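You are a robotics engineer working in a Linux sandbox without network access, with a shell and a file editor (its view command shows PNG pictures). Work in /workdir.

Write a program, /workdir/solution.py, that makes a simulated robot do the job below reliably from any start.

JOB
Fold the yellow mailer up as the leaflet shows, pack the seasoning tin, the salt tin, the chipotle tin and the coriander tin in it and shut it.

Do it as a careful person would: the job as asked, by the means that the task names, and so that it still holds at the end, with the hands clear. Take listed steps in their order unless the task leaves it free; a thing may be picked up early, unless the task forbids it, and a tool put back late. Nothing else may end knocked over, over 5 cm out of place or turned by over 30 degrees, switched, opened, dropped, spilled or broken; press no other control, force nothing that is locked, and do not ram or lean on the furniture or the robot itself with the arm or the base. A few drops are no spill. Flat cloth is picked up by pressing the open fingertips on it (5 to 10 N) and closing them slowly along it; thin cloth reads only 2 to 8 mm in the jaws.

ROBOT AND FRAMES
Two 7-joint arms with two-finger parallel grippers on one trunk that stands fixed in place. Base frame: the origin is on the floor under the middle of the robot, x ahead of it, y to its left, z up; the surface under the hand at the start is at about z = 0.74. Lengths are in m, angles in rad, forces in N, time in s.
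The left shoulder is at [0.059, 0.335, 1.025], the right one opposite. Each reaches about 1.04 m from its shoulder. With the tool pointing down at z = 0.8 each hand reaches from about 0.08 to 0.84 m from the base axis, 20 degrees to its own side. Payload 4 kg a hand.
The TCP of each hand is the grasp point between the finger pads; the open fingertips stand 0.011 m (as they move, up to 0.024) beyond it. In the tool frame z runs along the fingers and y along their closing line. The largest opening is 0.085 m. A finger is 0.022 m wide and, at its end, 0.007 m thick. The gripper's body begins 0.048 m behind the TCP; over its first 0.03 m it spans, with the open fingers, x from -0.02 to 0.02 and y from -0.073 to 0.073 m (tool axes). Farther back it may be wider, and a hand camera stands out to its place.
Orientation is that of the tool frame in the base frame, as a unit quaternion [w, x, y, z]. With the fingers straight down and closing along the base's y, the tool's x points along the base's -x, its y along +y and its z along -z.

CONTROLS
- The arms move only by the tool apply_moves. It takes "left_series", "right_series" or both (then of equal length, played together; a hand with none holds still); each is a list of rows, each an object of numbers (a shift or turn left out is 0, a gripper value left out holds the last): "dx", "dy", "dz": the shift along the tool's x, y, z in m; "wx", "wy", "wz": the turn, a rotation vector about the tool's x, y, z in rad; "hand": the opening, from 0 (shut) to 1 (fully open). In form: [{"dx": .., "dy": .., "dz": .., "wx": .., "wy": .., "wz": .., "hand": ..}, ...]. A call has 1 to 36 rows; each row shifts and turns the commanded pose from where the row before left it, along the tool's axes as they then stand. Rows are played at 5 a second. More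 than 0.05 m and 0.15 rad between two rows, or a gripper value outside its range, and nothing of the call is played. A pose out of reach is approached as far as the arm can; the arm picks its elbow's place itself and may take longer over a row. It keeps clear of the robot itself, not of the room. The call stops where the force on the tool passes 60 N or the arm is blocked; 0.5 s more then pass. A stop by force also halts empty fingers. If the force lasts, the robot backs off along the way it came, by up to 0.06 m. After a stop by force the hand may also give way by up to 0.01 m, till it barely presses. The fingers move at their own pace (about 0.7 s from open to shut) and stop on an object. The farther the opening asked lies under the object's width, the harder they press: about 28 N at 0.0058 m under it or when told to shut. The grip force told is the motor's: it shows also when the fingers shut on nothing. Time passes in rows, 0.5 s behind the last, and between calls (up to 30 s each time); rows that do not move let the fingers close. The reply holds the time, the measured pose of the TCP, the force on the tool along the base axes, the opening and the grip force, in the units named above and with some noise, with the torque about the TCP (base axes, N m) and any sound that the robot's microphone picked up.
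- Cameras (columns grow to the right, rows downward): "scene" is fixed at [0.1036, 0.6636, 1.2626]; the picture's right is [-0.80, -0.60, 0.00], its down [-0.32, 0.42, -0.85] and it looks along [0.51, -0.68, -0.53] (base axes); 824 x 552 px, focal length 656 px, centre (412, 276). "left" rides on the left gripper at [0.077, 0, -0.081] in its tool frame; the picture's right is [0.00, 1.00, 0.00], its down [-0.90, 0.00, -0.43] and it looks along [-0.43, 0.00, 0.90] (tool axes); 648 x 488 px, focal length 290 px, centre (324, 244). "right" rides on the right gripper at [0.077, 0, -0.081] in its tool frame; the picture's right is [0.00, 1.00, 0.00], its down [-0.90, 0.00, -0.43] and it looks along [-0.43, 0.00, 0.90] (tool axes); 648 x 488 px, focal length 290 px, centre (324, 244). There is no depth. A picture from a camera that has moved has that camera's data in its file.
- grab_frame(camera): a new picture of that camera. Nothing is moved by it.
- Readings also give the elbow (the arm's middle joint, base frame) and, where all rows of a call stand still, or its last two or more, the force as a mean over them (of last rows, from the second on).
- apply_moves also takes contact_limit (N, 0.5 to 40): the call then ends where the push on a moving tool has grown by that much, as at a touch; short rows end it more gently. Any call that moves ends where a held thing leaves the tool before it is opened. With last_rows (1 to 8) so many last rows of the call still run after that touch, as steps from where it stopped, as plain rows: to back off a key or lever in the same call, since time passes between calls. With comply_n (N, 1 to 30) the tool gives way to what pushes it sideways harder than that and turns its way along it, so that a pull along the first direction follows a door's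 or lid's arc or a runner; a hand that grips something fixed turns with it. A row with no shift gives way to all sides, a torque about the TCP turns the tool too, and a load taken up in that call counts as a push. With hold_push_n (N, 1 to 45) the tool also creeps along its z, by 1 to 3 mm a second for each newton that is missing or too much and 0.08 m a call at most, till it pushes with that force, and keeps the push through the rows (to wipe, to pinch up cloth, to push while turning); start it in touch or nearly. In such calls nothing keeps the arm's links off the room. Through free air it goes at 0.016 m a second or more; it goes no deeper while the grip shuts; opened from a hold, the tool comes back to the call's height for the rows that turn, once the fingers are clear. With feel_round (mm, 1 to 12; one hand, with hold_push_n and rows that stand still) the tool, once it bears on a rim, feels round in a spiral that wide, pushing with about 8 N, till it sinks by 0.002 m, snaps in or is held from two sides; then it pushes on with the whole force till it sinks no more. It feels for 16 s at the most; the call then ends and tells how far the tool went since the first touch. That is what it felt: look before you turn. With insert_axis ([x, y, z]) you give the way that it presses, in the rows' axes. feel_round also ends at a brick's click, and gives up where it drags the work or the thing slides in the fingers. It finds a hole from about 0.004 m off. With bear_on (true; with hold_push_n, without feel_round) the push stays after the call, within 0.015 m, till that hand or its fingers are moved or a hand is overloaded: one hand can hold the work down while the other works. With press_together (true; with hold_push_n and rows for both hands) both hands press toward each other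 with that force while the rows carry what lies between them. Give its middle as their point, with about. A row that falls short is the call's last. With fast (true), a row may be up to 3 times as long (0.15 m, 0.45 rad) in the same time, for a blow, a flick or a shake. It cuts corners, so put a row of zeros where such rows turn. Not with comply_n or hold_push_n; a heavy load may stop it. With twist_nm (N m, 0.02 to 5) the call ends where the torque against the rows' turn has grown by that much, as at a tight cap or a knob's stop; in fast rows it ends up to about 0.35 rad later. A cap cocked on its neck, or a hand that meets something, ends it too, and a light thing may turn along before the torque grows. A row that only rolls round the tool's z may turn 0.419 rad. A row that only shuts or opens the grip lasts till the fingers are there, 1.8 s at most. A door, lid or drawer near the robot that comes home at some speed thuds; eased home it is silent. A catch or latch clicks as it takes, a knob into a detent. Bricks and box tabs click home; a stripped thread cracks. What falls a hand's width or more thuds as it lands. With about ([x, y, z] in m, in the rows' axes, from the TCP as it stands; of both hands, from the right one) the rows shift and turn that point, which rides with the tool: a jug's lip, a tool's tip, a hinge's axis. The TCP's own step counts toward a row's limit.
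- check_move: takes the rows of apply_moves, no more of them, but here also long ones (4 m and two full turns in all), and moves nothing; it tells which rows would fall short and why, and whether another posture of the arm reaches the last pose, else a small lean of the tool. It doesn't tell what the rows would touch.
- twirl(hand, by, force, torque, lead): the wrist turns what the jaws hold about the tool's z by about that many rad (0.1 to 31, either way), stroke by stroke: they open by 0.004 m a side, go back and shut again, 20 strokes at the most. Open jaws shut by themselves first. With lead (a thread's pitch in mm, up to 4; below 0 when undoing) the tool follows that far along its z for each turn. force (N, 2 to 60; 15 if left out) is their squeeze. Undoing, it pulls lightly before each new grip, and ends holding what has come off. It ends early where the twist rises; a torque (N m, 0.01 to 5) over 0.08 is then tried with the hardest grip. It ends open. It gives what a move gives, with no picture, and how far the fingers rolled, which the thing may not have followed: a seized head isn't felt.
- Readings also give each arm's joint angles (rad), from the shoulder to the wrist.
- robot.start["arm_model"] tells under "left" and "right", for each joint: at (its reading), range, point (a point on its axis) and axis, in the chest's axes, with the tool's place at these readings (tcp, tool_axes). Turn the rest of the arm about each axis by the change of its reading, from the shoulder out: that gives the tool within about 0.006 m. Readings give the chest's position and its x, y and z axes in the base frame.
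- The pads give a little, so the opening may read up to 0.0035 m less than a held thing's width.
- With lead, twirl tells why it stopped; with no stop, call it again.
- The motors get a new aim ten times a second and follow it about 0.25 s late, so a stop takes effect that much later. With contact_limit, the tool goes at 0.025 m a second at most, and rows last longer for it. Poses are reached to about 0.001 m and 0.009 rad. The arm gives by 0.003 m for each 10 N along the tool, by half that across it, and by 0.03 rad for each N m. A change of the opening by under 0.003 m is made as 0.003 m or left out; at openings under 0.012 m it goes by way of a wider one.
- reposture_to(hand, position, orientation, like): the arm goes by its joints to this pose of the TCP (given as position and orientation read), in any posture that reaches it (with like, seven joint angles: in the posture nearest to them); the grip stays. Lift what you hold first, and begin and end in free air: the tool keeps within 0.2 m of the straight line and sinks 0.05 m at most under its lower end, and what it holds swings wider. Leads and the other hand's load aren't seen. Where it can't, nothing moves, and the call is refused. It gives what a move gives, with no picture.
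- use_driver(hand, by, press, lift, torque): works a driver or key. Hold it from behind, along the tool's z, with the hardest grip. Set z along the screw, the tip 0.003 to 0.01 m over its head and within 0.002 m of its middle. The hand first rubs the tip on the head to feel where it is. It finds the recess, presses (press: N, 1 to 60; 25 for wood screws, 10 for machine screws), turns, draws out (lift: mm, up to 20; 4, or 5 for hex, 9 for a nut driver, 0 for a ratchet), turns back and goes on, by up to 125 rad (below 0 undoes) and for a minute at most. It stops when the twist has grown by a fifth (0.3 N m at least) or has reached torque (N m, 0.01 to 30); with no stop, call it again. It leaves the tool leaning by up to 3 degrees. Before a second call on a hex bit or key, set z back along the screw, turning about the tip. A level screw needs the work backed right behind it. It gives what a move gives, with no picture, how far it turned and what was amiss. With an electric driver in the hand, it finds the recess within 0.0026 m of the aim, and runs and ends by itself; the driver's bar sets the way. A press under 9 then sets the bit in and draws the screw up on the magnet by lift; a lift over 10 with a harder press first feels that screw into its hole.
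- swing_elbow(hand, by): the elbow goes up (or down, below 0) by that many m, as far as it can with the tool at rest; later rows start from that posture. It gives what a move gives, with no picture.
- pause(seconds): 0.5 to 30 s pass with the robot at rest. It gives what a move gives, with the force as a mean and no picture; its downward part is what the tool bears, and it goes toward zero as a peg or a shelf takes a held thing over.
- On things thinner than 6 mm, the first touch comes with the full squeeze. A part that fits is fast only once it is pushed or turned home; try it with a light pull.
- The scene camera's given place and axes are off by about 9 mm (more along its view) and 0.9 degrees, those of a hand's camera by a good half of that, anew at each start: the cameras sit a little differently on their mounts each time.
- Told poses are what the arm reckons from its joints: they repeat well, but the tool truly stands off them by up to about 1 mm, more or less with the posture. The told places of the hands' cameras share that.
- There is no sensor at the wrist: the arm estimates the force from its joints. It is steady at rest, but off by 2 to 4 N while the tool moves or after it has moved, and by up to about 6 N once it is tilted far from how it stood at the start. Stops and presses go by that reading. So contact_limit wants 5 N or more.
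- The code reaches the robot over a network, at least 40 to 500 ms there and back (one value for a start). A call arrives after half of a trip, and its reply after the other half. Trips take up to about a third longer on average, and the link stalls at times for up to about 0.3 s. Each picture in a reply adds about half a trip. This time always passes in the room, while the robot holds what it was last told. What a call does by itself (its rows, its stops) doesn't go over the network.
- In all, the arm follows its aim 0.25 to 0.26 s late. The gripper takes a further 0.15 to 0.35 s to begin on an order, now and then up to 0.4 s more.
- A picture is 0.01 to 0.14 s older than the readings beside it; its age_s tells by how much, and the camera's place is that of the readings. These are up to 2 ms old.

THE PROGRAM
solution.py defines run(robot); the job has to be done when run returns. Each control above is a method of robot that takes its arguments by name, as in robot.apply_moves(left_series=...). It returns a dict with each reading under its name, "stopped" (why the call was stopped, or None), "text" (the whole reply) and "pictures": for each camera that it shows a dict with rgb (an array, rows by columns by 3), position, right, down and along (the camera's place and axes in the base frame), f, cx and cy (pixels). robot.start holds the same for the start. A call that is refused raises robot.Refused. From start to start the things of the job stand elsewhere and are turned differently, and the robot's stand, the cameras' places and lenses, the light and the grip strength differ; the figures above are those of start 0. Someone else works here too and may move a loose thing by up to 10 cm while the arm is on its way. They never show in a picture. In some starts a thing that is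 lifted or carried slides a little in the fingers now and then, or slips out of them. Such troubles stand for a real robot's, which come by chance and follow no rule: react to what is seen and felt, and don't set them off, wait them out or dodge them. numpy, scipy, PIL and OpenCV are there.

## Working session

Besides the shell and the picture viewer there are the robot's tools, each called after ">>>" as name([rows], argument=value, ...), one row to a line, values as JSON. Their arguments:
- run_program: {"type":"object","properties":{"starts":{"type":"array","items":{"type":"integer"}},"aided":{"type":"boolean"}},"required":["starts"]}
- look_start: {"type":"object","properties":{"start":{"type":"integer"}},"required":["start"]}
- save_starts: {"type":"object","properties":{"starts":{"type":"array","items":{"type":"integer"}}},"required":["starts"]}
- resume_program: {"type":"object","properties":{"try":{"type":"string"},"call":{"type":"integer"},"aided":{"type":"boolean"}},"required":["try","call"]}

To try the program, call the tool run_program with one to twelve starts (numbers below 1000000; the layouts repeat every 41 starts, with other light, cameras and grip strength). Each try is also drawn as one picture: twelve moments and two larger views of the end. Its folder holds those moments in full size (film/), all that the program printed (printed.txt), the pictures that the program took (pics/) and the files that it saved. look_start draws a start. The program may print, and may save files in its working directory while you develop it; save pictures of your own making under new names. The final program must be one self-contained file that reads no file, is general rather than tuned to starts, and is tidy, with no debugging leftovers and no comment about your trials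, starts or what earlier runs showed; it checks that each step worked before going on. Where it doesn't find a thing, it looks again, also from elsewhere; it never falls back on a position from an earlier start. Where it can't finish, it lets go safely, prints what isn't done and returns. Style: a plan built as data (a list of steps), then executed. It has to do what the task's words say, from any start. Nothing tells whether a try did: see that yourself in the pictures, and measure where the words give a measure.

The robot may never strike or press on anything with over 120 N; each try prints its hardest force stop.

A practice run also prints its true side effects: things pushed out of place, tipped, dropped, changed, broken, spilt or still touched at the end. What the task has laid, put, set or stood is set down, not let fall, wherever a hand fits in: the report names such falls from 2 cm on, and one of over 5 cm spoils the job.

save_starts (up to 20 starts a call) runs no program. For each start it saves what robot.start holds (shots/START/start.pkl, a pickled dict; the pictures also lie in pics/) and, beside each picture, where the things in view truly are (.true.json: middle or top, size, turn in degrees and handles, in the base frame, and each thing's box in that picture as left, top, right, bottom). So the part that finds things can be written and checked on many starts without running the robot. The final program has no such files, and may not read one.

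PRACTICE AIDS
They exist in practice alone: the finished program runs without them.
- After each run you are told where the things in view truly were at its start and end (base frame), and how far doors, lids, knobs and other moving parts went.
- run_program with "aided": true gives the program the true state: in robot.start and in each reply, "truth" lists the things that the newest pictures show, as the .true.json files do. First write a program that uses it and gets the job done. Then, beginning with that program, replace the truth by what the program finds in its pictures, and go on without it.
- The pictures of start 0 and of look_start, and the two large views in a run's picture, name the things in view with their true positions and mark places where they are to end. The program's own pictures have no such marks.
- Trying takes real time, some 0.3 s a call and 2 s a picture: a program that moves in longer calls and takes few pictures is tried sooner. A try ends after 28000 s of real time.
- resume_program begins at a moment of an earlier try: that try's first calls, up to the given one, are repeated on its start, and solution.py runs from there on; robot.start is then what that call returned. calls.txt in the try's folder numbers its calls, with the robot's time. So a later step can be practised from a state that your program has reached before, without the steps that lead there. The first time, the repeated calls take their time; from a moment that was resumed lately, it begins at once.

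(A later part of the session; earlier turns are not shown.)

View /workdir/pics/m.png

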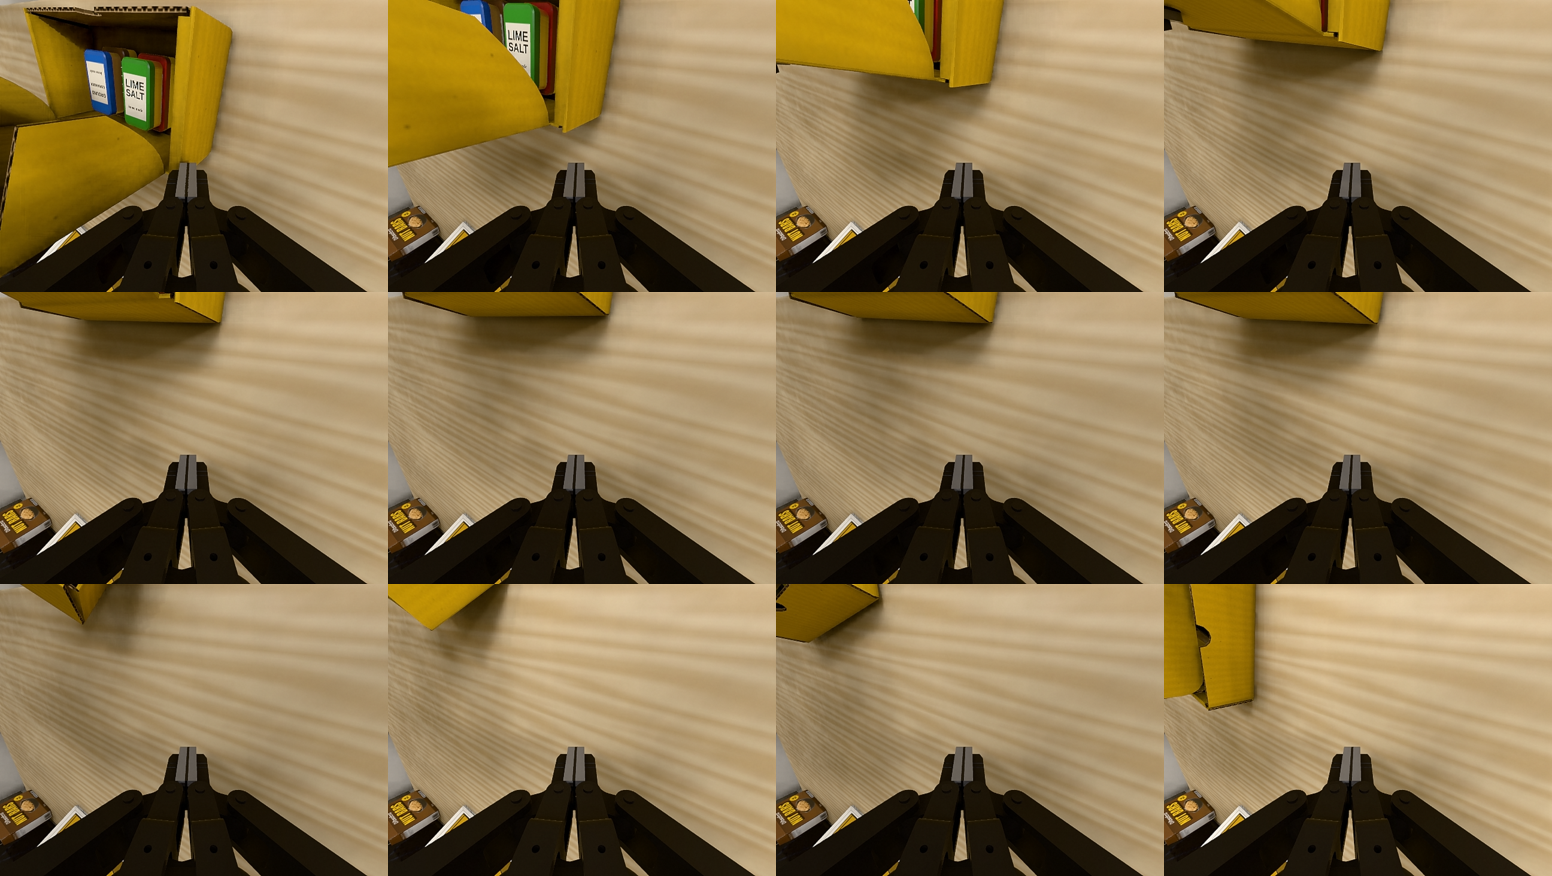

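```bash
cd /workdir && cat model.py
```

```text
"""dev: geometry of blank and hand, clearance checks (mm, deg, mailer frame)"""
import numpy as np
from scipy.spatial import cKDTree
from scipy.spatial.transform import Rotation as Ro
V=lambda *a:np.array(a,float)
def rot(v): return Ro.from_rotvec(v).as_matrix()
Rx=lambda d:rot([np.radians(d),0,0])
Ry=lambda d:rot([0,np.radians(d),0])
Rz=lambda d:rot([0,0,np.radians(d)])
D=np.diag([-1.,1,-1])
def rect(x0,x1,y0,y1): return [(x0,y0),(x1,y0),(x1,y1),(x0,y1)]
PAN={'floor':(None,None,None,rect(-88.3,88.3,-51.4,51.4)),
 'front':('floor',(0,-51.4),(0,-1),rect(-85,85,-109.5,-51.4)),
 'back':('floor',(0,51.4),(0,1),rect(-85,85,51.4,109.2)),
 'lid':('back',(0,109.2),(0,1),rect(-77.2,77.2,109.2,208.9)),
 'flap':('lid',(0,208.9),(0,1),[(-73,208.9),(73,208.9),(73,245),(68,256),(58,260),(-58,260),(-68,256),(-73,245)])}
for s,n in ((1,'R'),(-1,'L')):
    m=lambda P:[(s*x,y) for x,y in P]
    ear=[(84.9,54),(128,54),(132,58),(132,92),(107,106),(84.9,106)]
    PAN['bear'+n]=('back',(s*84.9,0),(s,0),m(ear))
    PAN['fear'+n]=('front',(s*84.9,0),(s,0),m([(x,-y) for x,y in ear]))
    PAN['wing'+n]=('lid',(s*77.2,0),(s,0),m([(77.2,112),(89,115),(101,122),(111,131),(119,141),(125,153),(125,178),(92,201),(77.2,204)]))
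    PAN['outer'+n]=('floor',(s*88.3,0),(s,0),m(rect(88.3,146.3,-52.5,52.5)))
    PAN['top'+n]=('outer'+n,(s*146.3,0),(s,0),m(rect(146.3,153.2,-49,49)))
    PAN['inner'+n]=('top'+n,(s*153.2,0),(s,0),m([(153.2,-49),(209.5,-46),(209.5,46),(153.2,49)]))
def frames(ang):
    T={}
    for n,(par,h,o,_) in PAN.items():
        if par is None: T[n]=ang.get('base',(np.eye(3),np.zeros(3))); continue
        R=rot(np.radians(ang.get(n,0))*V(o[1],-o[0],0)); p=V(*h,1.4)
        R0,t0=T[par]; T[n]=(R0@R,t0+R0@(p-R@p))
    return T
def tipz(gap):
    y=37-(85.4-gap)/2
    return 11+np.sqrt(57.5**2-y*y)-44
def _box(x0,x1,y0,y1,s0,s1,d=3):
    g=[np.linspace(a,b,max(2,int(abs(b-a)/d)+1)) for a,b in ((x0,x1),(y0,y1),(s0,s1))]
    P=np.stack(np.meshgrid(*g),-1).reshape(-1,3)
    k=np.isclose(P[:,0],x0)|np.isclose(P[:,0],x1)|np.isclose(P[:,1],y0)|np.isclose(P[:,1],y1)|np.isclose(P[:,2],s0)|np.isclose(P[:,2],s1)
    return P[k]
def _cyl(r,s0,s1,d=6):
    a,s=np.meshgrid(np.arange(0,2*np.pi,d/r),np.arange(s0,s1+1,d))
    return np.c_[r*np.cos(a.ravel()),r*np.sin(a.ravel()),s.ravel()]
_H={}
def hand(gap):
    """points by part, tool axes, origin at the fingertips' middle"""
    gap=round(gap)
    if gap in _H: return _H[gap]
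    t=tipz(gap); g=gap/2; H={}
    two=lambda P:np.r_[P,P*[1,-1,1]]
    H['tip']=two(_box(-11,11,g,g+6.5,0,8,1.5))
    H['fing']=two(_box(-11,11,g,g+12,8,40,2))
    out=max(60,min(73,g+45))
    L=[]
    for s in np.arange(42,t+63,3):
        y=np.interp(s,[42,t+62 if gap<40 else t+40],[g+28,out]); x=np.interp(s-t,[13,37,70],[13,14,18])
        L.append(_box(-x,x,max(g,y-30),y,s,s+.1))
    H['link']=two(np.vstack(L))
    H['palm']=np.r_[_box(-18,18,-38,38,t+48,t+62,4),_box(-20,20,-out,out,t+62,t+80,4)]
    H['body']=np.r_[_cyl(40,t+85,t+130),_cyl(47,t+130,t+330,8)]
    H['box']=_box(-53,-28,-20,20,t+74,t+120,4)
    H['cam']=np.r_[_box(58,95,-22,22,t+75,t+112,4),_box(35,80,-47,47,t+140,t+190,6),_box(35,70,-10,10,t+100,t+125,5)]
    _H[gap]={k:v*[1,1,-1] for k,v in H.items()}
    return _H[gap]
def polydist(P,poly):
    A=np.array(poly,float); B=np.roll(A,-1,0); E=B-A
    d=P[:,None]-A; t=np.clip((d*E).sum(-1)/(E*E).sum(-1),0,1)
    dist=np.linalg.norm(d-t[...,None]*E,axis=-1).min(1)
    c=E[:,0]*d[...,1]-E[:,1]*d[...,0]
    return np.where((c>=0).all(1)|(c<=0).all(1),0,dist)
def clear(ang,hands,lim=8,cx=470):
    """hands: side -> (tip,R,gap); returns {what: distance} for all under lim"""
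    T=frames(ang); out={}; W={}
    for s,(p,R,g) in hands.items():
        n='R' if s>0 else 'L'; W[s]={k:v@R.T+p for k,v in hand(g).items()}
        for k,P in W[s].items():
            if k not in('tip',) and P[:,2].min()<lim: out[f'{n}.{k}/table']=P[:,2].min()
            for pn,(Rp,tp) in T.items():
                Q=(P-tp)@Rp; dz=np.abs(Q[:,2]-1.4); m=dz<lim+1.4
                if m.any():
                    d=np.hypot(polydist(Q[m,:2],PAN[pn][3]),np.maximum(dz[m]-1.4,0)).min()
                    if d<lim: out[f'{n}.{k}/{pn}']=d
        w=p-R[:,2]*(310+tipz(g)); d=np.linalg.norm(w-V(335*s,59-cx,285))
        if d>720 or d<260: out[f'{n}.reach']=-d
    if len(W)==2:
        for k,P in W[1].items():
            tr=cKDTree(P)
            for j,Q in W[-1].items():
                d=tr.query(Q,distance_upper_bound=lim+12)[0].min()
                if d<lim+12: out[f'R.{k}/L.{j}']=d
    return out
def sweep(states,name='',**kw):
    W={}
    for i,(ang,hands) in enumerate(states):
        for k,d in clear(ang,hands,**kw).items():
            if k not in W or d<W[k][0]: W[k]=(d,i)
    print(name,' '.join(f'{k}={d:.0f}@{i}' for k,(d,i) in W.items()))
def tool(s,yaw,az=0,lean=0):
    """right hand as given, left hand mirrored. yaw 0: camera inward; 90: camera to the front; az 0: leans to its own side, 90: to the lid"""
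    if s<0: yaw,az=180-yaw,180-az
    return Rz(az)@Ry(lean)@Rz(yaw-az)@D
def pose(s,x,y,z,yaw=0,az=0,lean=0,gap=0): return (V(s*x,y,z),tool(s,yaw,az,lean),gap)
def touch(ang,panel,x,y,R,gap=0,off=0,face=-1):
    """pose whose shut fingertip touches the panel's outer (face=-1) or inner face at blank point x,y"""
    Rp,tp=frames(ang)[panel]; n=face*Rp[:,2]; l=R.T@n
    sup=9*abs(l[0])+4.5*abs(l[1])+2*np.hypot(l[0],l[1])
    return (Rp@V(x,y,1.4)+tp+n*(1.4+sup+off),R,gap)
def chk(states,name='',lim=6,ok=(),**kw):
    W={}
    for i,(ang,hands) in enumerate(states):
        for k,d in clear(ang,hands,lim=lim,**kw).items():
            if any(o in k for o in ok) or k[2:] in('tip/floor','fing/floor','fing/table'): continue
            if k not in W or d<W[k][0]: W[k]=(d,i)
    print(name,' '.join(f'{k}={d:.0f}@{i}' for k,(d,i) in W.items()))
```

```bash
cd /workdir && cat dev.py kit.py && cat L && cat solution.py
```

```text
import numpy as np, json
from scipy.spatial.transform import Rotation as Ro
def R_of(q): return Ro.from_quat([q[1],q[2],q[3],q[0]]).as_matrix()
def rot(v): return Ro.from_rotvec(v).as_matrix()
Rx=lambda d:rot([np.radians(d),0,0])
Ry=lambda d:rot([0,np.radians(d),0])
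Rz=lambda d:rot([0,0,np.radians(d)])
D=np.diag([-1.,1,-1])
V=lambda *a:np.array(a,float)
def tipz(gap):
    y=0.037-(0.0854-gap)/2
    return 0.011+np.sqrt(0.0575**2-y*y)-0.044
class Ear:
    def __init__(s,r): s.r=r
    def __getattr__(s,n):
        f=getattr(s.r,n)
        if not callable(f): return f
        def g(**kw):
            x=f(**kw)
            for l in x['text'].split('\n'):
                if 'heard' in l: print('  ***',n,x.get('time'),l)
            return x
        return g
class A:
    def __init__(s,robot):
        s.r=Ear(robot); s.last=robot.start
        if 'left_position' not in s.last: s.last=robot.pause(seconds=0.5)
        s.cmd={h:s.pose(h) for h in ('left','right')}
        s.hand={h:round(s.last[h+'_finger_gap']/0.085,2) for h in ('left','right')}
        s.T={}
    def pose(s,h): return np.array(s.last[h+'_position']),R_of(s.last[h+'_orientation'])
    def sync(s,h): s.cmd[h]=s.pose(h)
    def play(s,paths,step=0.04,ang=0.13,quiet=False,**kw):
        """paths: hand -> list of (tcp, R, hand or None), equal lengths"""
        hs=list(paths); n=len(paths[hs[0]]); rows={h:[] for h in hs}
        cur={h:s.cmd[h] for h in hs}
        for k in range(n):
            m=1
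            for h in hs:
                p,R,g=paths[h][k]; p0,R0=cur[h]
                m=max(m,np.ceil(np.linalg.norm(p-p0)/step-1e-6),np.ceil(np.linalg.norm(Ro.from_matrix(R0.T@R).as_rotvec())/ang-1e-6))
            m=int(m)
            for h in hs:
                p,R,g=paths[h][k]; p0,R0=cur[h]; w=Ro.from_matrix(R0.T@R).as_rotvec()/m; Rc=R0
                for i in range(m):
                    d=Rc.T@(p-p0)/m
                    row=dict(dx=d[0],dy=d[1],dz=d[2],wx=w[0],wy=w[1],wz=w[2])
                    if g is not None: row['hand']=s.hand[h]+(g-s.hand[h])*(i+1)/m if kw.get('ramp') else g
                    rows[h].append({a:float(b) for a,b in row.items()}); Rc=Rc@rot(w)
                if g is not None: s.hand[h]=g
                cur[h]=(p,R)
        kw.pop('ramp',None)
        N=len(rows[hs[0]])
        for i in range(0,N,36):
            s.last=s.r.apply_moves(**{h+'_series':rows[h][i:i+36] for h in hs},**kw)
            if s.last['stopped'] or 'out of reach' in s.last['text']:
                for h in hs: s.sync(h)
                break
        else:
            s.cmd.update(cur)
        if 'hold_push_n' in kw:
            for h in hs: s.sync(h)
        if not quiet: s.show(hs)
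        if 'out of reach' in s.last['text']: print([l for l in s.last['text'].split('\n') if 'reach' in l]); raise SystemExit
        return s.last['stopped']
    def show(s,hs=('left','right')):
        L=s.last; extra=[l for l in L['text'].split('\n') if not l.startswith(('left_','right_','chest','time')) and 'joints allow' not in l and 'stops so far' not in l]
        print(f"t={L['time']:.1f}",' | '.join(f"{h[0]} p={np.round(s.pose(h)[0]*1000,1)} err={np.round((s.pose(h)[0]-s.cmd[h][0])*1000,1)} F={L[h+'_force']} gap={L[h+'_finger_gap']}" for h in hs),extra or '')
    def go(s,h,p,R,g=None,**kw): return s.play({h:[(p,R,g)]},**kw)
    def tip(s,h,p,R,g=None):
        gg=s.hand[h] if g is None else g
        return (p-R[:,2]*tipz(gg*0.085),R,g)
    def grip(s,h,g): return s.play({h:[(*s.cmd[h],g)]})
    def look(s,cam='scene',keys=None):
        r=s.r.grab_frame(camera=cam)
        T={t['name'].replace('yellow mailer ','').replace('yellow ',''):t for t in r.get('truth',[])}
        s.T.update(T)
        m=T.get('mailer',{})
        print('   look',cam,m.get('centre'),m.get('yaw'),m.get('tilt'),{n:t['now'] for n,t in T.items() if 'now' in t and abs(t['now'])>0.5})
        return r
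    def frame(s):
        m=s.T['mailer']; return V(m['centre'][0],m['centre'][1],0.74),Rz(m['yaw'])
import builtins
_log=open('log.txt','w',buffering=1)
def print(*a): builtins.print(*a,file=_log)
def tool(yaw,lean_dir=0,lean=0):
    """fingers down, turned by yaw; the body leans toward heading lean_dir"""
    return Rz(lean_dir)@Ry(lean)@Rz(yaw-lean_dir)@D
"""dev: motion in the mailer frame (mm) with truth"""
from dev import A,print
from model import *
NM={'front wall':'front','back wall':'back','tuck flap':'flap','lid':'lid'}
for a,b in (('left','L'),('right','R')):
    for c,d in (('front ear','fear'),('back ear','bear'),('outer wall','outer'),('wall top','top'),('inner wall','inner'),('lid wing','wing')): NM[f'{a} {c}']=d+b
HN={1:'right',-1:'left'}
class K(A):
    def __init__(s,robot):
        super().__init__(robot); s.ang={}
    def see(s,*cams,msg='',frame=True):
        for cam in cams or ('scene',):
            r=s.r.grab_frame(camera=cam)
            T={t['name'].replace('yellow mailer ','').replace('yellow ',''):t for t in r.get('truth',[])}
            s.T.update(T)
            s.ang.update({NM.get(n,n):t['now'] for n,t in T.items() if 'now' in t})
        m=s.T['mailer']
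        if frame: s.o=V(m['centre'][0]*1000,m['centre'][1]*1000,740); s.M=Rz(m['yaw'])
        print(f"  [{msg}]",m['centre'],m['yaw'],m.get('tilt') or '',' '.join(f'{n}={v:.0f}' for n,v in sorted(s.ang.items()) if abs(v)>1.5))
    def conv(s,p):
        t,R,g=p; R=s.M@R
        return ((s.o+s.M@t-R[:,2]*tipz(g))/1000,R,g/85)
    def mv(s,side,poses,step=40,show=False,**kw):
        return s.mv2({side:poses},step,show,**kw)
    def guard(s,d):
        cur={k:s.cm(k) for k in (1,-1)}; n=len(next(iter(d.values())))
        for i in range(n):
            nxt={k:d[k][i] if k in d else cur[k] for k in cur}
            m=1+int(max(np.linalg.norm(nxt[k][0]-cur[k][0])/25+np.degrees(np.linalg.norm(Ro.from_matrix(cur[k][1].T@nxt[k][1]).as_rotvec()))/12 for k in cur))
            for u in np.arange(1,m+1)/m:
                W=[]
                for k in cur:
                    R=cur[k][1]@rot(u*Ro.from_matrix(cur[k][1].T@nxt[k][1]).as_rotvec())
                    W.append(np.vstack(list(hand(nxt[k][2]).values()))[::5]@R.T+cur[k][0]+u*(nxt[k][0]-cur[k][0]))
                dd=cKDTree(W[0]).query(W[1],distance_upper_bound=20)[0].min()
                if dd<7: print('HANDS MEET',round(dd,1),i,u,[np.round(nxt[k][0]) for k in cur]); raise SystemExit
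            cur=nxt
    def mv2(s,d,step=40,show=False,**kw):
        s.guard(d)
        st=s.play({HN[k]:[s.conv(p) for p in v] for k,v in d.items()},step=step/1000,quiet=True,**kw)
        if st and 'held thing' in st and not kw:
            print('  (held thing stop)'); st=s.play({HN[k]:[s.conv(v[-1])] for k,v in d.items()},step=step/1000,quiet=True)
        for k in d:
            q=np.array(s.last[HN[k]+'_joint angles'])
            if (np.abs(q)>[2.85,2.05,2.85,2.4,2.85,1.92,2.85]).any(): print('  joints',HN[k],q,np.round(s.at(k)[0]))
        if show or st: s.rep(list(d))
        return st
    def at(s,side):
        h=HN[side]; p,R=s.pose(h); g=s.last[h+'_finger_gap']*1000
        return (s.M.T@(p*1000+R[:,2]*tipz(g)-s.o),s.M.T@R,g)
    def cm(s,side):
        h=HN[side]; p,R=s.cmd[h]; g=s.hand[h]*85
        return (s.M.T@(p*1000+R[:,2]*tipz(g)-s.o),s.M.T@R,g)
    def rep(s,sides=(1,-1),msg=''):
        L=s.last; extra=[l for l in L['text'].split('\n') if not l.startswith(('left_','right_','chest','time')) and 'joints allow' not in l and 'stops so far' not in l]
        f=lambda v:'('+','.join(f'{x:.1f}' for x in v)+')'
        print(f"t={L['time']:.0f}",msg,' | '.join(f"{HN[k][0]} {f(s.at(k)[0])} e{f(s.M.T@(s.pose(HN[k])[0]-s.cmd[HN[k]][0])*1000)} F{f(s.M.T@V(*L[HN[k]+'_force']))} g{s.at(k)[2]:.1f}" for k in sides),extra or '')
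    def up(s,side,dz,**kw):
        t,R,g=s.cm(side); s.mv(side,[(t+[0,0,dz],R,g)],**kw)
    def out(s,side,d,**kw):
        t,R,g=s.cm(side); s.mv(side,[(t-R[:,2]*d,R,g)],**kw)
    def hold(s,side,p,depth=15,via=40):
        t,R,g=p; z=2.8+np.max(-(hand(g)['tip']@R.T)[:,2]); t=V(t[0],t[1],z)
        s.mv(side,[(t+[0,0,via],R,g),(t+[0,0,6],R,g)])
        s.mv(side,[(t-[0,0,depth],R,g)],step=8)
    def wait(s,t): s.last=s.r.pause(seconds=t)
def cs(t): return V(np.cos(np.radians(t)),np.sin(np.radians(t)))
def _free(s,side,dz=40):
    s.up(side,dz); s.wait(0.5); s.sync(HN[side])
K.free=_free
def _turn(s,side,p,via_yaws):
    pass
SN={1:'R',-1:'L'}
#!/bin/bash
d=$(ls -d /workdir/runs/* | tail -1); echo $d; cat $d/log.txt | cut -c1-${1:-260}; tail -5 $d/printed.txt | cut -c1-300
import sys; sys.path.insert(0,'/workdir')
from st3 import *
def run(robot):
    k=K(robot); k.see('right','scene')
    shut(k)
```

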